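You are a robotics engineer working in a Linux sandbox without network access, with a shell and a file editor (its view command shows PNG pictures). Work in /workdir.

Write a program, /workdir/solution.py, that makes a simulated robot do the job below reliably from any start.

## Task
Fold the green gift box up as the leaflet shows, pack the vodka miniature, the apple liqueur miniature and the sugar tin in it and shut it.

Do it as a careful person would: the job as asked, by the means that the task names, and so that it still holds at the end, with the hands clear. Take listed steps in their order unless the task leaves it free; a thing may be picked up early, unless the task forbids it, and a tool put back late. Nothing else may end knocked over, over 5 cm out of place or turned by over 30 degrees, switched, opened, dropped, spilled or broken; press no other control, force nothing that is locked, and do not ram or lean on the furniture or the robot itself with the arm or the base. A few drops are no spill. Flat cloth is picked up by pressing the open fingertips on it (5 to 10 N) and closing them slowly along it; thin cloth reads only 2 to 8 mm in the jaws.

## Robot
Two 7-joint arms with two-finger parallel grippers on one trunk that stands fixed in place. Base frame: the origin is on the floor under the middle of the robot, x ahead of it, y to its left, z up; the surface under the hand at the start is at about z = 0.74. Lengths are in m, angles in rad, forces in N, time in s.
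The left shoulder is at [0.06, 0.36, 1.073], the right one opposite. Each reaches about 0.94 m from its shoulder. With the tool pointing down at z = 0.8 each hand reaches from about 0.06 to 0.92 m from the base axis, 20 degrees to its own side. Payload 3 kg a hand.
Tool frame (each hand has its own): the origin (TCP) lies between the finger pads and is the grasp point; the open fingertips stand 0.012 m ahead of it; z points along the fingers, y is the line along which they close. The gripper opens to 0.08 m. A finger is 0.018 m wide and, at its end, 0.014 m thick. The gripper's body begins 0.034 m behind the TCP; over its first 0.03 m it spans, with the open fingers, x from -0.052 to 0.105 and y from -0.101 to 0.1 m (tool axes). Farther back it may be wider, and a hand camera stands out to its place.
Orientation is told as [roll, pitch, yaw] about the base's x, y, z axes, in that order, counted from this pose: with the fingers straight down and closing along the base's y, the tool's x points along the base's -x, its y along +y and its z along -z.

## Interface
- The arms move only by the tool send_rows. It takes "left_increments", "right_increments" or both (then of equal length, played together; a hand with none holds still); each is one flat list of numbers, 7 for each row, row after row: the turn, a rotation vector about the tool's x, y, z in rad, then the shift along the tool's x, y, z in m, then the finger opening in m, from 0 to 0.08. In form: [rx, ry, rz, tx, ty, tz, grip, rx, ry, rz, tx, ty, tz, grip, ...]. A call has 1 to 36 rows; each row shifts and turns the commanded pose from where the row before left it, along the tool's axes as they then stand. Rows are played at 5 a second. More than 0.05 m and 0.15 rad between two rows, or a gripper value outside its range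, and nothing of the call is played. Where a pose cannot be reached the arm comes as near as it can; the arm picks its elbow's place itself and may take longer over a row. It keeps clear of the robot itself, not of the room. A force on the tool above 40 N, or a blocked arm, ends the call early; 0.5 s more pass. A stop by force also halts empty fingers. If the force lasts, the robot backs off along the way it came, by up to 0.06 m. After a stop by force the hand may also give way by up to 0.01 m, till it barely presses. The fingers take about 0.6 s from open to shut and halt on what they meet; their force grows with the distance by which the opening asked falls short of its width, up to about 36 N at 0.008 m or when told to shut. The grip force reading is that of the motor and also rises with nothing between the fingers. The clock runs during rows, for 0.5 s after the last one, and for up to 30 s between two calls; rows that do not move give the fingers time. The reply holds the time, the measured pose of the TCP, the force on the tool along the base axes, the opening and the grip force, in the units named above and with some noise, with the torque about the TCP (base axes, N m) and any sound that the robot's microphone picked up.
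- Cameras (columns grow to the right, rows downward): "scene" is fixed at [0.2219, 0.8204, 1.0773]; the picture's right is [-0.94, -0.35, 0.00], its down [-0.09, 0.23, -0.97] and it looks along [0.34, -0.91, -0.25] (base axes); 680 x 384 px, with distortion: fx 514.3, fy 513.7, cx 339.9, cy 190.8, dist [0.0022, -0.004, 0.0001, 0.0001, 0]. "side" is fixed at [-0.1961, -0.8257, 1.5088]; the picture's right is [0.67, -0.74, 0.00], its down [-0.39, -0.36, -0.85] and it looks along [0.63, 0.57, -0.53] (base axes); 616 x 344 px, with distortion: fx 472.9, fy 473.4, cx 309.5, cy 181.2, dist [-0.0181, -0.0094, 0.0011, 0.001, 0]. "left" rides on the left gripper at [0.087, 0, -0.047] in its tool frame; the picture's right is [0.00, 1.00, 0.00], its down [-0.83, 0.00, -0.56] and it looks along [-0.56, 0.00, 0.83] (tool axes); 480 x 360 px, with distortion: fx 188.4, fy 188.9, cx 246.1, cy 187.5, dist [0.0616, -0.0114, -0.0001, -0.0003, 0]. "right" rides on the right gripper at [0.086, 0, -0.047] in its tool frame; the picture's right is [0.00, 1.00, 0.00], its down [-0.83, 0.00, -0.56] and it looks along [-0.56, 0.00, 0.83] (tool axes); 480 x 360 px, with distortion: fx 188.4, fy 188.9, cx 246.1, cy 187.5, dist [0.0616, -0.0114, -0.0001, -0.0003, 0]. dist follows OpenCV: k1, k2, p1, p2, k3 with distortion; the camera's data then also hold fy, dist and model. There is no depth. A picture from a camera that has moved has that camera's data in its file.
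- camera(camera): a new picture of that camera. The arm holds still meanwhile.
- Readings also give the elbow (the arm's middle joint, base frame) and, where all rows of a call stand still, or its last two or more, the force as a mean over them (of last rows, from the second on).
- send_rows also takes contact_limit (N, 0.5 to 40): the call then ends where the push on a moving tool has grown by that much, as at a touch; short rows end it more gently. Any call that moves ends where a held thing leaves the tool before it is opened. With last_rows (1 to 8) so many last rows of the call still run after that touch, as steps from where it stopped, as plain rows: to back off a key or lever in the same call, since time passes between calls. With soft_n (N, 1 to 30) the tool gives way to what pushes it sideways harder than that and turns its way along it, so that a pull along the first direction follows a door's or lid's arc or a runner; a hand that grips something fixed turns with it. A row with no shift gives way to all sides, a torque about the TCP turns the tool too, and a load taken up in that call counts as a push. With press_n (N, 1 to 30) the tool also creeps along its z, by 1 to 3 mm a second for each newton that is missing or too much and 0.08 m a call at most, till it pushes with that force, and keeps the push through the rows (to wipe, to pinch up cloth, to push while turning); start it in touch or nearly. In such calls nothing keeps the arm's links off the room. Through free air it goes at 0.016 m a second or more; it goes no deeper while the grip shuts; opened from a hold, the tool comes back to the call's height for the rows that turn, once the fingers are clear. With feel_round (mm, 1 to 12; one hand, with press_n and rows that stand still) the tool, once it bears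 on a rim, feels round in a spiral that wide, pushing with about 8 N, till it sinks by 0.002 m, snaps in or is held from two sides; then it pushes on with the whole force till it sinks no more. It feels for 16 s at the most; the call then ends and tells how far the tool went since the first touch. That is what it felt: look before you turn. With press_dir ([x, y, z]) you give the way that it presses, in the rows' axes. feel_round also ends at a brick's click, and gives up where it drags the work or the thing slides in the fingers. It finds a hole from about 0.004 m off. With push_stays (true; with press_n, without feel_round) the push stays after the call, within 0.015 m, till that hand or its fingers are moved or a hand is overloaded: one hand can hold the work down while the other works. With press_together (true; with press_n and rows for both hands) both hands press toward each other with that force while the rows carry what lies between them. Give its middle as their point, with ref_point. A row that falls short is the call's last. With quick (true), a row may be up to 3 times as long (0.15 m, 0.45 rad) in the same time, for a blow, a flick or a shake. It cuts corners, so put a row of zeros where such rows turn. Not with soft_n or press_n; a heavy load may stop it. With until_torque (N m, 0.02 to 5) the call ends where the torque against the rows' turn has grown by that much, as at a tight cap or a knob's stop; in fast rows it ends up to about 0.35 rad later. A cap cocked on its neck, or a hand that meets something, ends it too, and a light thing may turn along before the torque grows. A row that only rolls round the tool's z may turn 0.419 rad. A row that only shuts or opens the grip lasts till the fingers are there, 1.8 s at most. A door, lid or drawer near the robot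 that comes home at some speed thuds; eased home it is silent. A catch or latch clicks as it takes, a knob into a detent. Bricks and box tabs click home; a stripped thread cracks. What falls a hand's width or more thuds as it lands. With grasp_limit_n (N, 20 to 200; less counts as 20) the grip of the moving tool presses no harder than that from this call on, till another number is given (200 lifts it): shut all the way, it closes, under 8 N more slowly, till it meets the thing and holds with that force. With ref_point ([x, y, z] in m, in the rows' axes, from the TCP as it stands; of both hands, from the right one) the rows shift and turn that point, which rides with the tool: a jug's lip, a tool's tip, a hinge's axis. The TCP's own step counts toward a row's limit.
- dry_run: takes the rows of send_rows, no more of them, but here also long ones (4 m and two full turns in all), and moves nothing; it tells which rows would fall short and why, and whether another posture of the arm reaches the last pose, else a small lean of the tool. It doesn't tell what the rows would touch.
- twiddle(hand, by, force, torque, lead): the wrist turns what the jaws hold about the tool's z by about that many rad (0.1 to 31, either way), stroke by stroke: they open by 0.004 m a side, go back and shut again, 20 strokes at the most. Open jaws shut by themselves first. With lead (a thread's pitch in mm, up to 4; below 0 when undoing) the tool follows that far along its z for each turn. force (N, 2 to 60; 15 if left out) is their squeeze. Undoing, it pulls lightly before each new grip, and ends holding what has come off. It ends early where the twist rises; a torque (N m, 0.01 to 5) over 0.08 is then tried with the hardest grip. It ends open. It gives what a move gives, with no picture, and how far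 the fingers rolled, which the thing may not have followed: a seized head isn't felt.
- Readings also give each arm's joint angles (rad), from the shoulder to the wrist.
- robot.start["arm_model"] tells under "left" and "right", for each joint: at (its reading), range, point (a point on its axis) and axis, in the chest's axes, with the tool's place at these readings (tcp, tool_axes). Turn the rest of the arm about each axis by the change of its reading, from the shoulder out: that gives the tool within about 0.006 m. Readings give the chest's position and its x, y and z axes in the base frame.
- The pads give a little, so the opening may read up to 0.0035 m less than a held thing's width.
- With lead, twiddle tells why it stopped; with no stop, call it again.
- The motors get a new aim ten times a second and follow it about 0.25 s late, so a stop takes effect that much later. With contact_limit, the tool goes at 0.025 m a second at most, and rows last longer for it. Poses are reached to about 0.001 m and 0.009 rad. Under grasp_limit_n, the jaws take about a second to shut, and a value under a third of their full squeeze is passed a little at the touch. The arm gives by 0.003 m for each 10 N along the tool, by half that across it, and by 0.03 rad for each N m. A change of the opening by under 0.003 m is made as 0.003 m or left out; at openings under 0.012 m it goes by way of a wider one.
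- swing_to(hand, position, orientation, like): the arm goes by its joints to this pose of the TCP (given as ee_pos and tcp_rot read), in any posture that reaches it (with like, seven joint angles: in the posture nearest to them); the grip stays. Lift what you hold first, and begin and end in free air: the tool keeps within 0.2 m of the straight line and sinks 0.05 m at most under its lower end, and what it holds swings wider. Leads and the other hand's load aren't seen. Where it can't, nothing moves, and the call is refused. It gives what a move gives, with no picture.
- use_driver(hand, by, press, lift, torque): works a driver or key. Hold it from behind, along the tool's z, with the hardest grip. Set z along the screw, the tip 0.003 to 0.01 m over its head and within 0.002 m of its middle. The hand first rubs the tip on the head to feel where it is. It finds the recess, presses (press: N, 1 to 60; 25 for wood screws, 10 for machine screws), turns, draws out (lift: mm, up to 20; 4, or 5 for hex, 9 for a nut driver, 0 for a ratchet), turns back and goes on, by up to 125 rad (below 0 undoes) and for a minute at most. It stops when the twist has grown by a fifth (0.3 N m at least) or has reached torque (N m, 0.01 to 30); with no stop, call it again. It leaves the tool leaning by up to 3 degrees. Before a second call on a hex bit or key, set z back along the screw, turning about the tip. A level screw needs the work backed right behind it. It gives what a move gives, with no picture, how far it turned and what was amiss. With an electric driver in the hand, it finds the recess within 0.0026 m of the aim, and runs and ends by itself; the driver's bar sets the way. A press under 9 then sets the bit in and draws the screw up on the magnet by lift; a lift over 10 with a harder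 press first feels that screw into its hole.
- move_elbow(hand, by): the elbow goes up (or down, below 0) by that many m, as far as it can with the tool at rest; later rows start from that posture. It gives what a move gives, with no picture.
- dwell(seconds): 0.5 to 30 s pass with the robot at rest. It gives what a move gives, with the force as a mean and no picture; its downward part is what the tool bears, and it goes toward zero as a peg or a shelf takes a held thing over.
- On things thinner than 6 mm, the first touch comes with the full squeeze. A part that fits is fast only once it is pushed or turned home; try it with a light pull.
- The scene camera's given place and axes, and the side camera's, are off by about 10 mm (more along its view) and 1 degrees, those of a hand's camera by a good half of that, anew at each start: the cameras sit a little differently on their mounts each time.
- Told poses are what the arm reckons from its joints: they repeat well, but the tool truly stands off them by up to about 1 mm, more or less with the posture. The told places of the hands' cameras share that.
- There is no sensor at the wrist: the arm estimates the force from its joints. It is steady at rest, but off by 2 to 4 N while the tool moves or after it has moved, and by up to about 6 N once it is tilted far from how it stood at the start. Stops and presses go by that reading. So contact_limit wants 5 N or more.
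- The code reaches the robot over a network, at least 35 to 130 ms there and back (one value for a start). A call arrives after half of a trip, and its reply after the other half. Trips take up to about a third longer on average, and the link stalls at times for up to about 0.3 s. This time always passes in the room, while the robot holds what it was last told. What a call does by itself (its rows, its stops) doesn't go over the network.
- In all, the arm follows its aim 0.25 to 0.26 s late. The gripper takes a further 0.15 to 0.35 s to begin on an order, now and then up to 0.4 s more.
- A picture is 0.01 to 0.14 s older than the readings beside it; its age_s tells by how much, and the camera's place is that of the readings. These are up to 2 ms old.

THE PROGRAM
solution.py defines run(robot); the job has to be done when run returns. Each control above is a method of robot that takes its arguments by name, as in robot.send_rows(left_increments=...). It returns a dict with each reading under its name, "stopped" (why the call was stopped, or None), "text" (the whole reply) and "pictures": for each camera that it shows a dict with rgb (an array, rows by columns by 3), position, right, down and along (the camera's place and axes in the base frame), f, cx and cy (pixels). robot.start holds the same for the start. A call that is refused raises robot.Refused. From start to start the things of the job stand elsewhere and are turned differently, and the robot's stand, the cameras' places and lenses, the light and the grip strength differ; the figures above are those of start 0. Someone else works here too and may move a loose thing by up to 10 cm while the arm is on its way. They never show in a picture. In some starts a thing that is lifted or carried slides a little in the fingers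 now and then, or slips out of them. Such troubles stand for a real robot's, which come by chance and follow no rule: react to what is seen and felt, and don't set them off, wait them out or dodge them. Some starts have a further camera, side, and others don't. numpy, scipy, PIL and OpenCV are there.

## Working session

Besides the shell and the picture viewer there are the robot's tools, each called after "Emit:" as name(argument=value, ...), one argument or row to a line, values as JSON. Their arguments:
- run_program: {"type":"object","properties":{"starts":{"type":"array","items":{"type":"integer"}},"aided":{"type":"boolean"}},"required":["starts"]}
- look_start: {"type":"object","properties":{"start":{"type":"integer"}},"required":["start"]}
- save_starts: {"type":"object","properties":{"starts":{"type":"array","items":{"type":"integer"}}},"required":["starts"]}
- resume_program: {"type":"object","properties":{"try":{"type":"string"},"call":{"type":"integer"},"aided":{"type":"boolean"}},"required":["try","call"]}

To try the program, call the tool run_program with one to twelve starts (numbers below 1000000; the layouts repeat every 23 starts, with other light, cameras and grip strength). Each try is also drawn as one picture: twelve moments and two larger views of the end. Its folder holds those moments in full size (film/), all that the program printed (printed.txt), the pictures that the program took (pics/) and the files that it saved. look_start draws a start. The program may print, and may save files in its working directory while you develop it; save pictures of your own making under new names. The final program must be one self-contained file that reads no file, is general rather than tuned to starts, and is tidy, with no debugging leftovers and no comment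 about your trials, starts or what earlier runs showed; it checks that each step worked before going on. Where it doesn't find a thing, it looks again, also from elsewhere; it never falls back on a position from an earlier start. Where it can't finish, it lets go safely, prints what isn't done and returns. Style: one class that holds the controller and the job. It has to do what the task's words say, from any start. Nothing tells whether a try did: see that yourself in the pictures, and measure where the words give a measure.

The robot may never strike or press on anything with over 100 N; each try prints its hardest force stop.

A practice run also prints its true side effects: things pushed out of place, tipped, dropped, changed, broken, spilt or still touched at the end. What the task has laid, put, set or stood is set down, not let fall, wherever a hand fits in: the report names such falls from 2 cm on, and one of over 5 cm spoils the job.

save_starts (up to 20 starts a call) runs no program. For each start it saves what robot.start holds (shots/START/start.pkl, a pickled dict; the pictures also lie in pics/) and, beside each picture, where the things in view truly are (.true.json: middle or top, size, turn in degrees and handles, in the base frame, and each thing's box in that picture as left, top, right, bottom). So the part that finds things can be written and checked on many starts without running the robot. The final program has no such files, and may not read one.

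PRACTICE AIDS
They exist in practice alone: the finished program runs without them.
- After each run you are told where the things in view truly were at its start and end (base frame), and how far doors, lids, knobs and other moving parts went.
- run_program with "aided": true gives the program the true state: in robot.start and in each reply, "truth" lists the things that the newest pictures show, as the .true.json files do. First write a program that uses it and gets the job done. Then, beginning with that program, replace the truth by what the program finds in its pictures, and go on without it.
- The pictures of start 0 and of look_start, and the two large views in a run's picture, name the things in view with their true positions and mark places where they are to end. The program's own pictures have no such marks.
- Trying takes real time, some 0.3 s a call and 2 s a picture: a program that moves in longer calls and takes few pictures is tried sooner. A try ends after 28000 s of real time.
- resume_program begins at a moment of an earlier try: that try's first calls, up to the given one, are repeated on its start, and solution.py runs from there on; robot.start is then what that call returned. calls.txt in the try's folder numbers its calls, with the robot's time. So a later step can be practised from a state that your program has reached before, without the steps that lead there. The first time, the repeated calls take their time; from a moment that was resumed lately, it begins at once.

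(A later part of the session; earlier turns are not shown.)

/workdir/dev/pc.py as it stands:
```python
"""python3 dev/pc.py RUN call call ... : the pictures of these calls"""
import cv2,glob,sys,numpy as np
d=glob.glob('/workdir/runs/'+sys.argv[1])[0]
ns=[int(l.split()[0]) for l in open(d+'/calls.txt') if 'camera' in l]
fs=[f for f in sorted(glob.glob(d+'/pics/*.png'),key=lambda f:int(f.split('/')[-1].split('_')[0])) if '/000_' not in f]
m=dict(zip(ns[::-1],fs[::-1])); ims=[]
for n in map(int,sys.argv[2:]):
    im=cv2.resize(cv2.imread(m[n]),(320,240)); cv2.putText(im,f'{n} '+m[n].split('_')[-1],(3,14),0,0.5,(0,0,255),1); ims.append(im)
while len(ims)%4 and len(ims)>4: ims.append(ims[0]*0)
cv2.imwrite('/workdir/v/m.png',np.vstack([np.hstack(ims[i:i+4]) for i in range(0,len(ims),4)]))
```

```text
truly, at the start (base frame, m): green gift box middle [0.491, 0.072, 0.741], turned -87.0 degrees; vodka miniature middle [0.456, -0.221, 0.75], turned -141.0 degrees; green gift box inside top [0.495, 0.072, 0.743], turned -87.0 degrees; apple liqueur miniature middle [0.648, -0.145, 0.75], turned 180.0 degrees; sugar tin middle [0.75, 0.375, 0.749], turned 60.0 degrees; green gift box left inner wall middle [0.478, 0.275, 0.741], turned to 0.0 degrees (shut 90.0, open 0.0); green gift box left wall top middle [0.481, 0.241, 0.741], turned to 0.0 degrees (shut 90.0, open 0.0); green gift box right inner wall middle [0.503, -0.132, 0.741], turned to 0.0 degrees (shut 90.0, open 0.0); green gift box right wall top middle [0.501, -0.098, 0.741], turned to 0.0 degrees (shut 90.0, open 0.0); green gift box left outer wall middle [0.483, 0.206, 0.741], turned to 0.0 degrees (shut 90.0, open 0.0); green gift box right outer wall middle [0.499, -0.063, 0.741], turned to 0.0 degrees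 (shut 90.0, open 0.0); green gift box right back ear middle [0.59, -0.05, 0.741], turned to 0.0 degrees (shut 90.0, open 0.0); green gift box left back ear middle [0.575, 0.204, 0.741], turned to 0.0 degrees (shut 90.0, open 0.0); green gift box left front ear middle [0.392, 0.193, 0.741], turned to -0.0 degrees (shut 90.0, open 0.0); green gift box right front ear middle [0.407, -0.061, 0.741], turned to -0.0 degrees (shut 90.0, open 0.0); green gift box right lid wing middle [0.683, -0.032, 0.741], turned to 0.0 degrees (shut 90.0, open 0.0)
truly, at the end (base frame, m): green gift box middle [0.485, 0.104, 0.741], turned -89.0 degrees; vodka miniature middle [0.485, 0.154, 0.753], turned -89.0 degrees; green gift box inside top [0.489, 0.105, 0.743], turned -89.0 degrees; apple liqueur miniature middle [0.488, 0.055, 0.753], turned 92.0 degrees; sugar tin middle [0.485, 0.103, 0.752], turned 61.0 degrees; green gift box left wall top middle [0.484, 0.205, 0.805], turned to 89.1 degrees (shut 90.0, open 0.0); green gift box left outer wall middle [0.484, 0.208, 0.773], turned to 89.6 degrees (shut 90.0, open 0.0); green gift box left lid wing middle [0.484, 0.197, 0.779], turned to 89.8 degrees (shut 90.0, open 0.0); green gift box left front ear middle [0.449, 0.204, 0.772], turned to 89.5 degrees (shut 90.0, open 0.0); green gift box left inner wall middle [0.484, 0.201, 0.774], turned to 90.3 degrees (shut 90.0, open 0.0); green gift box left back ear middle [0.517, 0.205, 0.771], turned to 89.6 degrees (shut 90.0, open 0.0); green gift box right wall top middle [0.487, 0.004, 0.805], turned to 89.5 degrees (shut 90.0, open 0.0); green gift box lid middle [0.486, 0.104, 0.802], turned to 91.1 degrees (shut 90.0, open 0.0); green gift box tuck flap middle [0.426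, 0.103, 0.772], turned to 88.5 degrees (shut 90.0, open 0.0); green gift box front wall middle [0.423, 0.103, 0.773], turned to 89.2 degrees (shut 90.0, open 0.0); green gift box back wall middle [0.546, 0.106, 0.773], turned to 91.1 degrees (shut 90.0, open 0.0)
truly, parts that move: green gift box left inner wall turns from 90 (shut) to 0 (open) degrees: 0 at the start, 0 to 113.5 on the way, 90.3 at the end; green gift box left wall top turns from 90 (shut) to 0 (open) degrees: 0 at the start, 0 to 99.3 on the way, 89.1 at the end; green gift box right inner wall turns from 90 (shut) to 0 (open) degrees: 0 at the start, 0 to 112.5 on the way, 89.8 at the end; green gift box right wall top turns from 90 (shut) to 0 (open) degrees: 0 at the start, 0 to 99.3 on the way, 89.5 at the end; green gift box left outer wall turns from 90 (shut) to 0 (open) degrees: 0 at the start, 0 to 90.4 on the way, 89.6 at the end; green gift box right outer wall turns from 90 (shut) to 0 (open) degrees: 0 at the start, 0 to 90.4 on the way, 89.6 at the end; green gift box right back ear turns from 90 (shut) to 0 (open) degrees: 0 at the start, 0 to 147.9 on the way, 89.5 at the end; green gift box left back ear turns from 90 (shut) to 0 (open) degrees: 0 at the start, -0.1 to 147 on the way, 89.6 at the end
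The box is folded, packed and shut.

start 430: the program ran to its end; ended at 953 s after 453 calls; force stops 0; side effects: none; picture: runs/098_start430/film.png
truly, at the start (base frame, m): green gift box middle [0.479, 0.112, 0.741], turned -75.0 degrees; vodka miniature middle [0.741, -0.074, 0.75], turned -29.0 degrees; green gift box inside top [0.482, 0.113, 0.743], turned -75.0 degrees; apple liqueur miniature middle [0.506, -0.212, 0.75], turned -107.0 degrees; sugar tin middle [0.622, 0.403, 0.749], turned 28.0 degrees; green gift box left back ear middle [0.535, 0.259, 0.741], turned to 0.0 degrees (shut 90.0, open 0.0); green gift box left wall top middle [0.435, 0.276, 0.741], turned to 0.0 degrees (shut 90.0, open 0.0); green gift box left outer wall middle [0.444, 0.243, 0.741], turned to 0.0 degrees (shut 90.0, open 0.0); green gift box left inner wall middle [0.426, 0.309, 0.741], turned to 0.0 degrees (shut 90.0, open 0.0); green gift box left lid wing middle [0.628, 0.271, 0.741], turned to 0.0 degrees (shut 90.0, open 0.0); green gift box back wall middle [0.569, 0.136, 0.741], turned to -0.0 degrees (shut 90.0, open 0.0); green gift box right inner wall middle [0.531, -0.085, 0.741], turned to 0.0 degrees (shut 90.0, open 0.0); green gift box left front ear middle [0.357, 0.212, 0.741], turned to -0.0 degrees (shut 90.0, open 0.0); green gift box lid middle [0.657, 0.159, 0.741], turned to -0.0 degrees (shut 90.0, open 0.0); green gift box right wall top middle [0.522, -0.052, 0.741], turned to 0.0 degrees (shut 90.0, open 0.0); green gift box right outer wall middle [0.513, -0.018, 0.741], turned to 0.0 degrees (shut 90.0, open 0.0)
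truly, at the end (base frame, m): green gift box middle [0.479, 0.101, 0.741], turned -90.0 degrees; vodka miniature middle [0.478, 0.152, 0.753], turned -90.0 degrees; green gift box inside top [0.483, 0.101, 0.743], turned -90.0 degrees; apple liqueur miniature middle [0.479, 0.054, 0.753], turned -91.0 degrees; sugar tin middle [0.476, 0.1, 0.752], turned 26.0 degrees; green gift box left wall top middle [0.479, 0.201, 0.805], turned to 89.4 degrees (shut 90.0, open 0.0); green gift box left outer wall middle [0.479, 0.204, 0.773], turned to 89.6 degrees (shut 90.0, open 0.0); green gift box left lid wing middle [0.479, 0.193, 0.779], turned to 89.1 degrees (shut 90.0, open 0.0); green gift box left inner wall middle [0.479, 0.197, 0.774], turned to 89.9 degrees (shut 90.0, open 0.0); green gift box left front ear middle [0.445, 0.201, 0.772], turned to 89.5 degrees (shut 90.0, open 0.0); green gift box left back ear middle [0.512, 0.201, 0.771], turned to 89.6 degrees (shut 90.0, open 0.0); green gift box lid middle [0.479, 0.101, 0.802], turned to 91.1 degrees (shut 90.0, open 0.0); green gift box right wall top middle [0.479, 0.0, 0.805], turned to 88.8 degrees (shut 90.0, open 0.0); green gift box tuck flap middle [0.42, 0.101, 0.772], turned to 88.5 degrees (shut 90.0, open 0.0); green gift box front wall middle [0.417, 0.101, 0.773], turned to 89.2 degrees (shut 90.0, open 0.0); green gift box back wall middle [0.54, 0.101, 0.773], turned to 91.1 degrees (shut 90.0, open 0.0)
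truly, parts that move: green gift box left back ear turns from 90 (shut) to 0 (open) degrees: 0 at the start, 0 to 146.2 on the way, 89.6 at the end; green gift box left wall top turns from 90 (shut) to 0 (open) degrees: 0 at the start, 0 to 99.3 on the way, 89.4 at the end; green gift box left outer wall turns from 90 (shut) to 0 (open) degrees: 0 at the start, 0 to 90.4 on the way, 89.6 at the end; green gift box left inner wall turns from 90 (shut) to 0 (open) degrees: 0 at the start, 0 to 111.6 on the way, 89.9 at the end; green gift box left lid wing turns from 90 (shut) to 0 (open) degrees: 0 at the start, 0 to 149.8 on the way, 89.1 at the end; green gift box back wall turns from 90 (shut) to 0 (open) degrees: -0 at the start, -0 to 91.9 on the way, 91.1 at the end; green gift box right inner wall turns from 90 (shut) to 0 (open) degrees: 0 at the start, 0 to 112.5 on the way, 90.6 at the end; green gift box left front ear turns from 90 (shut) to 0 (open) degrees: -0 at the start, -28.5 to 145.5 on the way, 89.5 at the end
The box is folded, packed and shut.

start 431: the program ran to its end; ended at 1015 s after 471 calls; force stops 2, the hardest at 40 N; side effects: none; picture: runs/098_start431/film.png
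truly, at the start (base frame, m): green gift box middle [0.382, 0.106, 0.741], turned -65.0 degrees; vodka miniature middle [0.371, -0.211, 0.75], turned -124.0 degrees; green gift box inside top [0.386, 0.107, 0.743], turned -65.0 degrees; apple liqueur miniature middle [0.575, -0.121, 0.75], turned -34.0 degrees; sugar tin middle [0.7, 0.385, 0.749], turned 151.0 degrees; green gift box left lid wing middle [0.5, 0.289, 0.741], turned to 0.0 degrees (shut 90.0, open 0.0); green gift box tuck flap middle [0.628, 0.222, 0.741], turned to -0.0 degrees (shut 90.0, open 0.0); green gift box lid middle [0.549, 0.185, 0.741], turned to -0.0 degrees (shut 90.0, open 0.0); green gift box left back ear middle [0.41, 0.26, 0.741], turned to 0.0 degrees (shut 90.0, open 0.0); green gift box back wall middle [0.466, 0.146, 0.741], turned to -0.0 degrees (shut 90.0, open 0.0); green gift box right lid wing middle [0.599, 0.081, 0.741], turned to 0.0 degrees (shut 90.0, open 0.0); green gift box right inner wall middle [0.47, -0.079, 0.741], turned to 0.0 degrees (shut 90.0, open 0.0); green gift box right wall top middle [0.455, -0.048, 0.741], turned to 0.0 degrees (shut 90.0, open 0.0); green gift box right back ear middle [0.52, 0.03, 0.741], turned to 0.0 degrees (shut 90.0, open 0.0); gift box leaflet middle [0.844, 0.097, 0.873], turned -81.0 degrees; green gift box right outer wall middle [0.44, -0.016, 0.741], turned to 0.0 degrees (shut 90.0, open 0.0)
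truly, at the end (base frame, m): green gift box middle [0.431, 0.107, 0.741], turned -89.0 degrees; vodka miniature middle [0.429, 0.157, 0.753], turned -88.0 degrees; green gift box inside top [0.435, 0.107, 0.743], turned -89.0 degrees; apple liqueur miniature middle [0.431, 0.059, 0.753], turned -89.0 degrees; sugar tin middle [0.431, 0.104, 0.752], turned 152.0 degrees; green gift box left wall top middle [0.429, 0.207, 0.805], turned to 89.6 degrees (shut 90.0, open 0.0); green gift box left outer wall middle [0.429, 0.21, 0.773], turned to 89.6 degrees (shut 90.0, open 0.0); green gift box left lid wing middle [0.43, 0.199, 0.779], turned to 89.1 degrees (shut 90.0, open 0.0); green gift box left front ear middle [0.395, 0.206, 0.772], turned to 89.5 degrees (shut 90.0, open 0.0); green gift box left inner wall middle [0.429, 0.203, 0.774], turned to 89.7 degrees (shut 90.0, open 0.0); green gift box left back ear middle [0.463, 0.207, 0.771], turned to 89.6 degrees (shut 90.0, open 0.0); green gift box right wall top middle [0.433, 0.006, 0.805], turned to 89.6 degrees (shut 90.0, open 0.0); green gift box lid middle [0.431, 0.107, 0.802], turned to 91.0 degrees (shut 90.0, open 0.0); green gift box tuck flap middle [0.372, 0.106, 0.772], turned to 88.6 degrees (shut 90.0, open 0.0); green gift box front wall middle [0.369, 0.106, 0.773], turned to 89.2 degrees (shut 90.0, open 0.0); green gift box back wall middle [0.492, 0.108, 0.773], turned to 91.2 degrees (shut 90.0, open 0.0)
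truly, parts that move: green gift box left lid wing turns from 90 (shut) to 0 (open) degrees: 0 at the start, 0 to 150.6 on the way, 89.1 at the end; green gift box tuck flap turns from 90 (shut) to 0 (open) degrees: -0 at the start, -0.6 to 110 on the way, 88.6 at the end; green gift box lid turns from 90 (shut) to 0 (open) degrees: -0 at the start, -4.8 to 91.1 on the way, 91 at the end; green gift box left back ear turns from 90 (shut) to 0 (open) degrees: 0 at the start, 0 to 146.5 on the way, 89.6 at the end; green gift box back wall turns from 90 (shut) to 0 (open) degrees: -0 at the start, -0 to 91.7 on the way, 91.2 at the end; green gift box right lid wing turns from 90 (shut) to 0 (open) degrees: 0 at the start, 0 to 153.2 on the way, 90.5 at the end; green gift box right inner wall turns from 90 (shut) to 0 (open) degrees: 0 at the start, -0.1 to 110.5 on the way, 89.7 at the end; green gift box right wall top turns from 90 (shut) to 0 (open) degrees: 0 at the start, -0.2 to 99.4 on the way, 89.6 at the end
Could not lay the blank out: stopped in row 5 (left hand): the force on the tool passed its limit at 40 N (the readings are from after the stop); the commanded pose is now the measured one
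Could not lay the blank out: stopped in row 10 (left hand): the force on the tool passed its limit at 40 N (the readings are from after the stop); the commanded pose is now the measured one
The box is folded, packed and shut.

start 432: the program ran to its end; ended at 936 s after 454 calls; force stops 0; side effects: none; picture: runs/098_start432/film.png
truly, at the start (base frame, m): green gift box middle [0.527, 0.011, 0.741], turned -107.0 degrees; vodka miniature middle [0.395, -0.251, 0.75], turned 137.0 degrees; green gift box inside top [0.531, 0.009, 0.743], turned -107.0 degrees; apple liqueur miniature middle [0.617, -0.219, 0.75], turned -60.0 degrees; sugar tin middle [0.645, 0.323, 0.749], turned -124.0 degrees; green gift box left inner wall middle [0.587, 0.206, 0.741], turned to 0.0 degrees (shut 90.0, open 0.0); green gift box left wall top middle [0.577, 0.173, 0.741], turned to 0.0 degrees (shut 90.0, open 0.0); green gift box left outer wall middle [0.567, 0.14, 0.741], turned to 0.0 degrees (shut 90.0, open 0.0); green gift box left back ear middle [0.652, 0.105, 0.741], turned to 0.0 degrees (shut 90.0, open 0.0); green gift box left front ear middle [0.477, 0.159, 0.741], turned to -0.0 degrees (shut 90.0, open 0.0); green gift box right inner wall middle [0.467, -0.185, 0.741], turned to 0.0 degrees (shut 90.0, open 0.0); green gift box right wall top middle [0.477, -0.152, 0.741], turned to 0.0 degrees (shut 90.0, open 0.0); green gift box right outer wall middle [0.487, -0.119, 0.741], turned to 0.0 degrees (shut 90.0, open 0.0); green gift box right back ear middle [0.577, -0.138, 0.741], turned to 0.0 degrees (shut 90.0, open 0.0); green gift box left lid wing middle [0.738, 0.066, 0.741], turned to 0.0 degrees (shut 90.0, open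 0.0); green gift box right front ear middle [0.402, -0.084, 0.741], turned to -0.0 degrees (shut 90.0, open 0.0)
truly, at the end (base frame, m): green gift box middle [0.514, 0.055, 0.741], turned -85.0 degrees; vodka miniature middle [0.511, 0.105, 0.753], turned 95.0 degrees; green gift box inside top [0.518, 0.056, 0.743], turned -85.0 degrees; apple liqueur miniature middle [0.517, 0.006, 0.753], turned -85.0 degrees; green gift box left wall top middle [0.506, 0.155, 0.805], turned to 88.4 degrees (shut 90.0, open 0.0); green gift box left outer wall middle [0.505, 0.158, 0.773], turned to 89.6 degrees (shut 90.0, open 0.0); green gift box left lid wing middle [0.507, 0.147, 0.779], turned to 89.2 degrees (shut 90.0, open 0.0); green gift box left front ear middle [0.471, 0.152, 0.772], turned to 89.5 degrees (shut 90.0, open 0.0); green gift box left inner wall middle [0.506, 0.151, 0.774], turned to 91.0 degrees (shut 90.0, open 0.0); green gift box left back ear middle [0.539, 0.158, 0.771], turned to 89.6 degrees (shut 90.0, open 0.0); green gift box lid middle [0.514, 0.055, 0.802], turned to 91.1 degrees (shut 90.0, open 0.0); green gift box right wall top middle [0.522, -0.045, 0.805], turned to 88.5 degrees (shut 90.0, open 0.0); green gift box tuck flap middle [0.455, 0.05, 0.772], turned to 88.5 degrees (shut 90.0, open 0.0); green gift box front wall middle [0.452, 0.05, 0.773], turned to 89.2 degrees (shut 90.0, open 0.0); green gift box back wall middle [0.575, 0.06, 0.773], turned to 91.1 degrees (shut 90.0, open 0.0); green gift box right outer wall middle [0.522, -0.048, 0.773], turned to 89.6 degrees (shut 90.0, open 0.0)
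truly, parts that move: green gift box left inner wall turns from 90 (shut) to 0 (open) degrees: 0 at the start, 0 to 119.4 on the way, 91 at the end; green gift box left wall top turns from 90 (shut) to 0 (open) degrees: 0 at the start, 0 to 99.3 on the way, 88.4 at the end; green gift box left outer wall turns from 90 (shut) to 0 (open) degrees: 0 at the start, 0 to 90.4 on the way, 89.6 at the end; green gift box left back ear turns from 90 (shut) to 0 (open) degrees: 0 at the start, 0 to 146.7 on the way, 89.6 at the end; green gift box left front ear turns from 90 (shut) to 0 (open) degrees: -0 at the start, -30.6 to 145.1 on the way, 89.5 at the end; green gift box right inner wall turns from 90 (shut) to 0 (open) degrees: 0 at the start, 0 to 119.1 on the way, 90.9 at the end; green gift box right wall top turns from 90 (shut) to 0 (open) degrees: 0 at the start, 0 to 99.4 on the way, 88.5 at the end; green gift box right outer wall turns from 90 (shut) to 0 (open) degrees: 0 at the start, 0 to 90.4 on the way, 89.6 at the end
The box is folded, packed and shut.

start 433: the program ran to its end; ended at 1006 s after 480 calls; force stops 0; side effects: none; picture: runs/098_start433/film.png
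truly, at the start (base frame, m): green gift box middle [0.466, 0.109, 0.741], turned -51.0 degrees; vodka miniature middle [0.515, -0.16, 0.75], turned -29.0 degrees; green gift box inside top [0.469, 0.111, 0.743], turned -51.0 degrees; apple liqueur miniature middle [0.651, -0.108, 0.75], turned 41.0 degrees; sugar tin middle [0.596, 0.414, 0.749], turned -49.0 degrees; green gift box left back ear middle [0.457, 0.265, 0.741], turned to 0.0 degrees (shut 90.0, open 0.0); green gift box left wall top middle [0.359, 0.24, 0.741], turned to 0.0 degrees (shut 90.0, open 0.0); green gift box left outer wall middle [0.381, 0.213, 0.741], turned to 0.0 degrees (shut 90.0, open 0.0); green gift box left inner wall middle [0.337, 0.267, 0.741], turned to 0.0 degrees (shut 90.0, open 0.0); green gift box right inner wall middle [0.594, -0.05, 0.741], turned to 0.0 degrees (shut 90.0, open 0.0); green gift box left lid wing middle [0.537, 0.315, 0.741], turned to 0.0 degrees (shut 90.0, open 0.0); green gift box right front ear middle [0.475, -0.048, 0.741], turned to -0.0 degrees (shut 90.0, open 0.0); green gift box right wall top middle [0.573, -0.023, 0.741], turned to 0.0 degrees (shut 90.0, open 0.0); green gift box right outer wall middle [0.551, 0.004, 0.741], turned to 0.0 degrees (shut 90.0, open 0.0); green gift box back wall middle [0.538, 0.167, 0.741], turned to -0.0 degrees (shut 90.0, open 0.0); green gift box left front ear middle [0.314, 0.15, 0.741], turned to -0.0 degrees (shut 90.0, open 0.0)
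truly, at the end (base frame, m): green gift box middle [0.458, 0.143, 0.741], turned -91.0 degrees; vodka miniature middle [0.459, 0.194, 0.753], turned -90.0 degrees; green gift box inside top [0.462, 0.143, 0.743], turned -91.0 degrees; apple liqueur miniature middle [0.456, 0.096, 0.753], turned 89.0 degrees; green gift box left wall top middle [0.459, 0.243, 0.805], turned to 88.8 degrees (shut 90.0, open 0.0); green gift box left outer wall middle [0.459, 0.247, 0.773], turned to 89.6 degrees (shut 90.0, open 0.0); green gift box left front ear middle [0.424, 0.243, 0.772], turned to 89.5 degrees (shut 90.0, open 0.0); green gift box left inner wall middle [0.459, 0.239, 0.774], turned to 90.5 degrees (shut 90.0, open 0.0); green gift box left back ear middle [0.492, 0.243, 0.771], turned to 89.6 degrees (shut 90.0, open 0.0); green gift box right wall top middle [0.457, 0.043, 0.805], turned to 88.4 degrees (shut 90.0, open 0.0); green gift box lid middle [0.458, 0.143, 0.802], turned to 91.1 degrees (shut 90.0, open 0.0); green gift box tuck flap middle [0.399, 0.144, 0.772], turned to 88.5 degrees (shut 90.0, open 0.0); green gift box front wall middle [0.396, 0.144, 0.773], turned to 89.3 degrees (shut 90.0, open 0.0); green gift box back wall middle [0.519, 0.142, 0.773], turned to 91.1 degrees (shut 90.0, open 0.0); green gift box right outer wall middle [0.457, 0.039, 0.773], turned to 89.6 degrees (shut 90.0, open 0.0); green gift box right lid wing middle [0.457, 0.051, 0.779], turned to 90.1 degrees (shut 90.0, open 0.0)
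truly, parts that move: green gift box left back ear turns from 90 (shut) to 0 (open) degrees: 0 at the start, 0 to 146.5 on the way, 89.6 at the end; green gift box left wall top turns from 90 (shut) to 0 (open) degrees: 0 at the start, 0 to 99.2 on the way, 88.8 at the end; green gift box left outer wall turns from 90 (shut) to 0 (open) degrees: 0 at the start, 0 to 90.4 on the way, 89.6 at the end; green gift box left inner wall turns from 90 (shut) to 0 (open) degrees: 0 at the start, 0 to 115.6 on the way, 90.5 at the end; green gift box right inner wall turns from 90 (shut) to 0 (open) degrees: 0 at the start, 0 to 117.8 on the way, 90.9 at the end; green gift box left lid wing turns from 90 (shut) to 0 (open) degrees: 0 at the start, 0 to 151.4 on the way, 89.5 at the end; green gift box right front ear turns from 90 (shut) to 0 (open) degrees: -0 at the start, -27.8 to 144.9 on the way, 89.5 at the end; green gift box right wall top turns from 90 (shut) to 0 (open) degrees: 0 at the start, 0 to 99.2 on the way, 88.4 at the end
The box is folded, packed and shut.

start 434: the program ran to its end; ended at 1110 s after 554 calls; force stops 0; side effects: none; picture: runs/098_start434/film.png
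truly, at the start (base frame, m): green gift box middle [0.554, -0.059, 0.741], turned 70.0 degrees; vodka miniature middle [0.599, -0.337, 0.75], turned -93.0 degrees; green gift box inside top [0.55, -0.057, 0.743], turned 70.0 degrees; apple liqueur miniature middle [0.338, -0.18, 0.75], turned -97.0 degrees; sugar tin middle [0.75, 0.105, 0.749], turned 44.0 degrees; green gift box left inner wall middle [0.484, -0.251, 0.741], turned to 0.0 degrees (shut 90.0, open 0.0); green gift box right back ear middle [0.511, 0.092, 0.741], turned to 0.0 degrees (shut 90.0, open 0.0); green gift box left wall top middle [0.496, -0.218, 0.741], turned to 0.0 degrees (shut 90.0, open 0.0); green gift box right lid wing middle [0.418, 0.113, 0.741], turned to 0.0 degrees (shut 90.0, open 0.0); green gift box back wall middle [0.466, -0.027, 0.741], turned to -0.0 degrees (shut 90.0, open 0.0); green gift box left outer wall middle [0.508, -0.186, 0.741], turned to 0.0 degrees (shut 90.0, open 0.0); green gift box right outer wall middle [0.599, 0.068, 0.741], turned to 0.0 degrees (shut 90.0, open 0.0); green gift box lid middle [0.38, 0.004, 0.741], turned to -0.0 degrees (shut 90.0, open 0.0); green gift box left front ear middle [0.596, -0.21, 0.741], turned to -0.0 degrees (shut 90.0, open 0.0); green gift box right wall top middle [0.611, 0.101, 0.741], turned to 0.0 degrees (shut 90.0, open 0.0); green gift box left back ear middle [0.424, -0.147, 0.741], turned to 0.0 degrees (shut 90.0, open 0.0)
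truly, at the end (base frame, m): green gift box middle [0.482, 0.036, 0.741], turned -84.0 degrees; vodka miniature middle [0.477, 0.086, 0.753], turned -84.0 degrees; green gift box inside top [0.486, 0.037, 0.743], turned -84.0 degrees; apple liqueur miniature middle [0.488, -0.012, 0.753], turned -83.0 degrees; sugar tin middle [0.482, 0.034, 0.752], turned 50.0 degrees; green gift box left wall top middle [0.472, 0.136, 0.805], turned to 89.4 degrees (shut 90.0, open 0.0); green gift box left outer wall middle [0.472, 0.139, 0.773], turned to 89.6 degrees (shut 90.0, open 0.0); green gift box left lid wing middle [0.473, 0.128, 0.779], turned to 89.1 degrees (shut 90.0, open 0.0); green gift box left front ear middle [0.438, 0.132, 0.772], turned to 89.5 degrees (shut 90.0, open 0.0); green gift box left inner wall middle [0.473, 0.132, 0.774], turned to 89.9 degrees (shut 90.0, open 0.0); green gift box left back ear middle [0.506, 0.139, 0.771], turned to 89.6 degrees (shut 90.0, open 0.0); green gift box lid middle [0.483, 0.036, 0.802], turned to 91.1 degrees (shut 90.0, open 0.0); green gift box right wall top middle [0.493, -0.064, 0.805], turned to 88.9 degrees (shut 90.0, open 0.0); green gift box tuck flap middle [0.424, 0.03, 0.772], turned to 88.5 degrees (shut 90.0, open 0.0); green gift box front wall middle [0.421, 0.03, 0.773], turned to 89.2 degrees (shut 90.0, open 0.0); green gift box back wall middle [0.543, 0.042, 0.773], turned to 91.1 degrees (shut 90.0, open 0.0)
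truly, parts that move: green gift box left inner wall turns from 90 (shut) to 0 (open) degrees: 0 at the start, 0 to 112.1 on the way, 89.9 at the end; green gift box right back ear turns from 90 (shut) to 0 (open) degrees: 0 at the start, -0.2 to 146.6 on the way, 89.5 at the end; green gift box left wall top turns from 90 (shut) to 0 (open) degrees: 0 at the start, 0 to 98.8 on the way, 89.4 at the end; green gift box right lid wing turns from 90 (shut) to 0 (open) degrees: 0 at the start, 0 to 151.4 on the way, 89.4 at the end; green gift box back wall turns from 90 (shut) to 0 (open) degrees: -0 at the start, -0 to 92.7 on the way, 91.1 at the end; green gift box left outer wall turns from 90 (shut) to 0 (open) degrees: 0 at the start, 0 to 90.4 on the way, 89.6 at the end; green gift box right outer wall turns from 90 (shut) to 0 (open) degrees: 0 at the start, 0 to 90.4 on the way, 89.6 at the end; green gift box lid turns from 90 (shut) to 0 (open) degrees: -0 at the start, -4.2 to 91.1 on the way, 91.1 at the end
Could not close the left side: stopped in row 8 (right hand): the held thing left the tool; the commanded pose is now the measured one
The box is folded, packed and shut.
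```

```bash
cd /workdir && for s in 427 432 433; do echo == $s; grep camera runs/098_start$s/calls.txt | tail -27 | head -4; done; echo; head -60 runs/098_start431/calls.txt | cut -c1-160
```

```text
== 427
329 665.4 s camera
330 665.5 s camera
336 676.6 s camera
343 692.9 s camera
== 432
330 665.0 s camera
331 665.1 s camera
337 675.9 s camera
344 691.7 s camera
== 433
356 724.9 s camera
357 725.1 s camera
363 736.0 s camera
370 751.8 s camera

1 1.4 s send_rows
2 5.7 s swing_to
3 8.1 s send_rows
4 12.6 s swing_to
5 12.7 s camera
6 12.8 s camera
7 14.4 s swing_to
8 15.9 s swing_to
9 16.0 s camera
10 16.2 s camera
11 21.6 s send_rows
12 21.8 s camera
13 21.9 s camera
14 26.6 s send_rows
15 26.7 s camera
16 26.8 s camera
17 29.2 s send_rows
18 29.4 s camera
19 29.5 s camera
20 38.0 s send_rows
21 39.4 s send_rows
22 41.0 s send_rows
23 43.9 s send_rows
24 46.7 s send_rows
25 49.8 s send_rows
26 51.2 s send_rows
27 53.7 s send_rows
28 56.5 s send_rows
29 59.4 s send_rows
30 62.6 s send_rows
31 64.0 s send_rows
32 67.5 s send_rows
33 69.9 s send_rows
34 70.0 s camera
35 70.1 s camera
36 73.1 s send_rows
37 74.6 s send_rows
38 77.6 s send_rows
39 80.1 s send_rows
40 80.2 s camera
41 80.3 s camera
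42 83.6 s send_rows
43 85.2 s swing_to
44 87.6 s send_rows
45 90.8 s send_rows
46 92.0 s swing_to
47 94.5 s send_rows
48 94.6 s camera
49 94.7 s camera
50 98.7 s send_rows
51 98.8 s camera
52 98.9 s camera
53 101.7 s send_rows
54 104.1 s send_rows
55 106.2 s send_rows
56 113.0 s send_rows
57 117.6 s dwell
58 119.7 s send_rows
59 124.1 s send_rows
60 124.2 s camera
```

View /workdir/runs/098_start431/film.png

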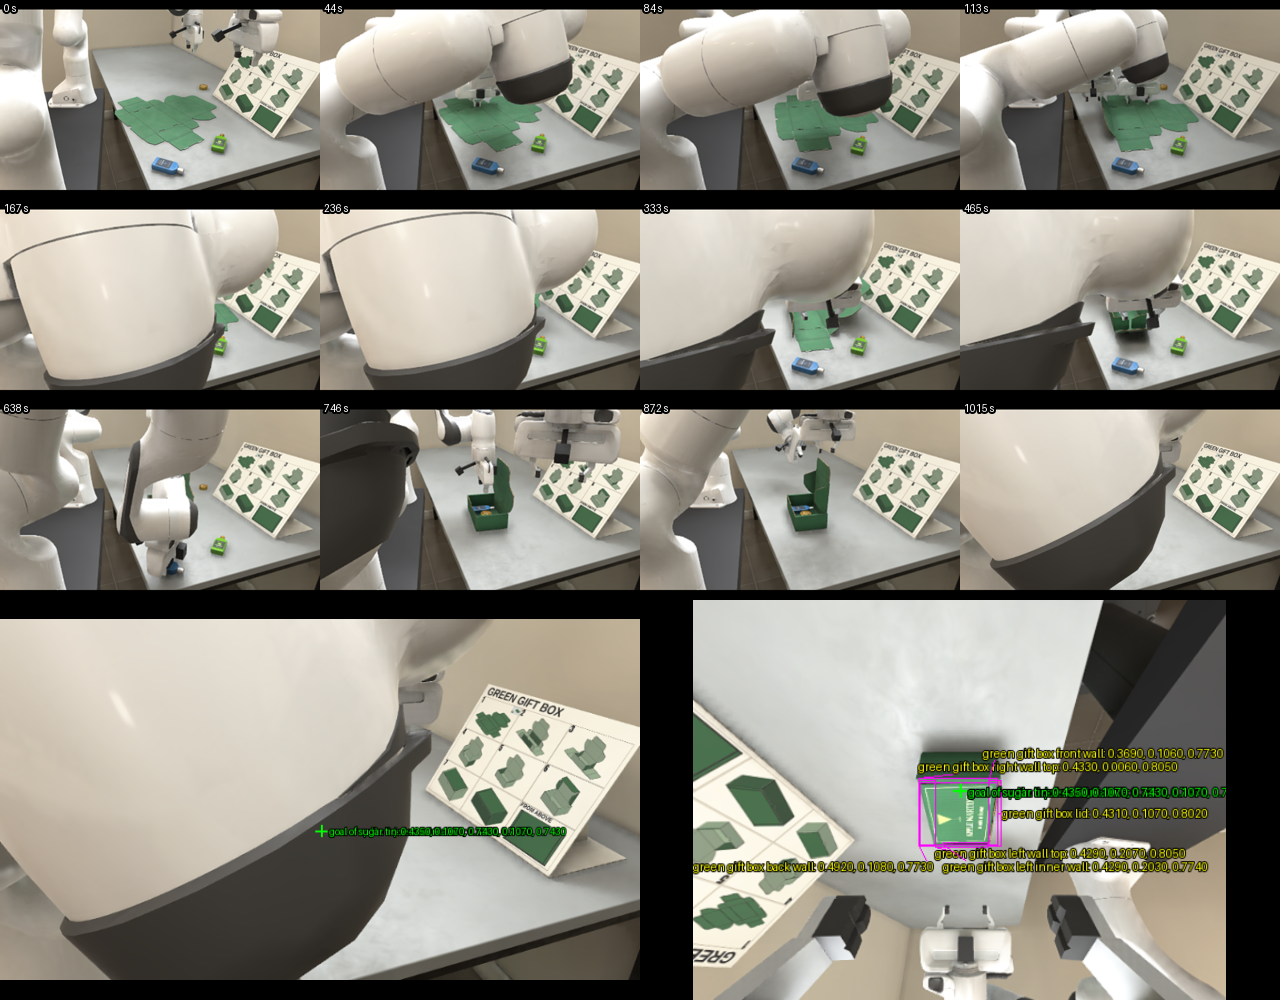

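```bash
cd /workdir && python3 dev/pc.py 098_start427 336 343 344 && cp v/m.png v/a.png && python3 dev/pc.py 098_start432 337 344 345 && cp v/m.png v/b.png && python3 dev/pc.py 098_start433 363 370 371 && cp v/m.png v/c.png && python3 -c "
import cv2,numpy as np
cv2.imwrite('v/m.png',np.vstack([cv2.imread('v/%s.png'%k) for k in 'abc']))"; wc -l solution.py; grep -n "def " solution.py | sed -n 1,200p
```

```text
1525 solution.py
25:def turn(axis, degrees):
29:def rx(degrees):
33:def ry(degrees):
37:def rz(degrees):
41:def pose(place, axes=np.eye(3), point=(0, 0, 0)):
49:def hinge(point, axes):
53:def shift(x=0.0, y=0.0, z=0.0):
57:def on_table(x, y, yaw):
61:def yaw_of(T):
65:def raised(T, z):
69:def moved(T, points):
73:def inverse(T):
77:def twist(A, B):
81:def apart(A, B, radius=0.0):
86:def blend(A, B, s):
90:def polar(degrees):
94:def wrap(degrees):
98:def steps(a, b, size):
102:def at_height(points, z):
106:def hand_of(side):
110:def outward(side, lean=0.0):
121:def both(half):
125:def across(half):
129:def cut_blank():
157:def panel_poses(shape):
165:def placed(shape):
169:def sides_of(outline):
179:def within(panel, points, margin=0.0):
184:def rim_points():
202:def eye_of(view, shape):
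208:def project(view, eye, points):
215:def sample(image, pixels):
219:def in_frame(view, pixels, margin=4):
223:def hand_parts(width):
232:def behind_hands(view, eye, points):
244:def crossing(panel, P, eye, points):
252:def edges_in(view, shape):
281:def find_edges(view, pixel, normal, backed, reach):
301:def fit(views, guess, doubt, reaches=(10, 7, 5, 3, 2, 2)):
328:def make_view(name, picture, hands):
337:def climb(score, starts, strides, rounds=5):
350:def silhouette(size, polygons):
357:def is_green(view):
361:def ground(view, eye, z=0.0):
373:def blocks(mask):
377:def outlines_of(shape):
381:def search(views, shape, outlines, masks, xs, yaws, penalty=1.0):
387:    def score(place):
396:def search_box(views, shape, yaws=range(-270, 90, 30)):
401:def calibrate(views, shape):
407:def track(views, shape, loose, changed):
409:    def best(fits):
412:    def follow(guess):
432:def find_table(views, shape):
440:    def best_edge(frame, offsets, span):
454:def on_top(table, points):
459:def table_colour(views, shape, table):
469:def tinted(view, white, hues, saturation):
477:def find_leaflet(views, shape, whites):
488:def prism(outline, low, high):
506:def glare_in(view, white, colour):
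512:def fit_gift(gift, views, shape, whites, posed, starts, strides):
525:    def covered(values):
536:def find_gift(gift, views, shape, table, whites, z=0.0):
562:def gaps(places, points):
570:def along_route(route):
574:def plan_route(start, table, leaflet, gifts):
579:    def overhang(places, points):
583:    def bother(name):
594:    def in_the_way(places):
598:    def effort(route):
610:def clearance(T, width, points):
615:def eased(hand, T):
622:def inward_yaw(hand, T):
626:def strain(hand, T):
635:def watching(side):
639:def corner(side, x, y, z):
644:def front_grip(side, x, z=51.5):
648:def front_edge(side, x, angle, radius, below):
654:def scoop(x, z, lean, y=190.0, roll=0.0):
659:def wing_grip(wall, out=0.0):
663:def fingertips_on(place, axes):
668:def behind_back_ear(side, wall, angle):
677:def ear_grip(wall, ear, out=0.0):
682:def astride(side, lean, z=37.0):
687:def on_inner_wall(wall, top, along):
693:def grips_on(name, leaning):
704:def rows_between(A, B):
713:    def __init__(self, robot):
725:    def box(self):
730:    def call(self, control, **args):
739:    def measured(self, hand):
743:    def width(self, hand):
746:    def local(self, hand):
749:    def play(self, ways, jaws=None, speed=200.0, **options):
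766:    def send(self, rows, **options):
791:    def move(self, hand, *way, jaws=None, speed=200.0):
795:    def swing(self, hand, T):
813:    def fly(self, hand, T):
819:    def come_in(self, side, T, jaws=None):
826:    def pinch(self, hand, name, thickness=3.0):
831:    def check_grip(self, hand, thickness):
835:    def touch_down(self, hand, T):
840:    def let_go(self, hand, width=30.0, rise=0.0):
846:    def wait(self, seconds):
851:    def back_off(self):
868:    def views(self, *hands):
872:    def overview(self, number=0):
881:    def look(self, *changed, views=None):
890:    def angle(self, name):
893:    def panel(self, name, **angles):
897:    def hover(self, poses, jaws=None):
905:    def watch(self, *changed):
915:    def spot(self, name, views, z=0.0):
921:    def seek(self, name):
925:    def survey(self):
945:    def hub(self):
948:    def drag_to(self, goal):
950:        def fingers(place, z):
972:    def lay_out(self):
985:    def crease(self, name, least, wanted, overbend, bent_along=()):
999:    def pry_front(self):
1001:        def stop(y, z):
1017:    def overbend_front(self, target):
1018:        def press(z):
1021:        def behind(angle):
1035:    def stand_back(self):
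1038:    def raise_front(self):
1047:    def hold_front(self, side, x=25.0):
1055:    def leave_front(self, side):
1059:    def take_wing(self):
1070:    def fold_back(self):
1087:    def raise_back(self, *changed):
1092:    def overbend_back_ear(self, side, target):
1100:    def overbend_front_ear(self, side, target):
1101:        def at(angle, z=42.0):
1112:    def fold_ears(self, side):
1123:    def start_side(self, side):
1125:        def at(angle):
1143:    def hold_back(self):
1160:    def roll_side(self, side):
1162:        def finger(x, z, width, lean, back=0.0):
1165:        def push(wall, top):
1169:        def shove(x):
1188:    def latch_side(self, side):
1208:    def seat_side(self, side):
1222:    def roll_right_side(self):
1232:    def roll_left_side(self):
1240:    def close_side(self, hand, roll):
1250:    def card(self):
1254:    def best_hold(self, name, holds, jaws=64):
1257:        def rating(hold):
1267:    def come_over(self, name, holds, jaws=64):
1277:    def pick(self, name, leaning=False):
1297:    def in_hand(self, hand, held):
1304:    def set_down(self, hand, held, place, axes, lowest):
1316:    def draw_out(self, name):
1327:    def put_aside(self, name, keep_off, distance):
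1344:    def in_box(self, name):
1347:    def packed(self, name):
1350:    def free_slot(self, name):
1355:    def pack(self, name):
1378:    def tuck_grip(self, side, out=0.0, **angles):
1381:    def hold_tuck(self, side):
1389:    def overbend_wing(self, side, target):
1390:        def at(angle):
1400:    def fold_wing(self, side):
1407:    def hold_wall(self):
1412:    def leave_wall(self):
1415:    def overbend_tuck(self, target):
1417:        def at(angle, out=0.0):
1429:    def open_lid(self):
1431:        def at(lid):
1446:    def on_lid(self, lid, tilt, width, reach=49.0):
1450:    def tuck_in(self):
1452:        def wedge(lid):
1474:    def shut_lid(self):
1496:    def agenda(self):
1505:    def attempt(self, what, step):
1517:    def run(self):
1524:def run(robot):
```

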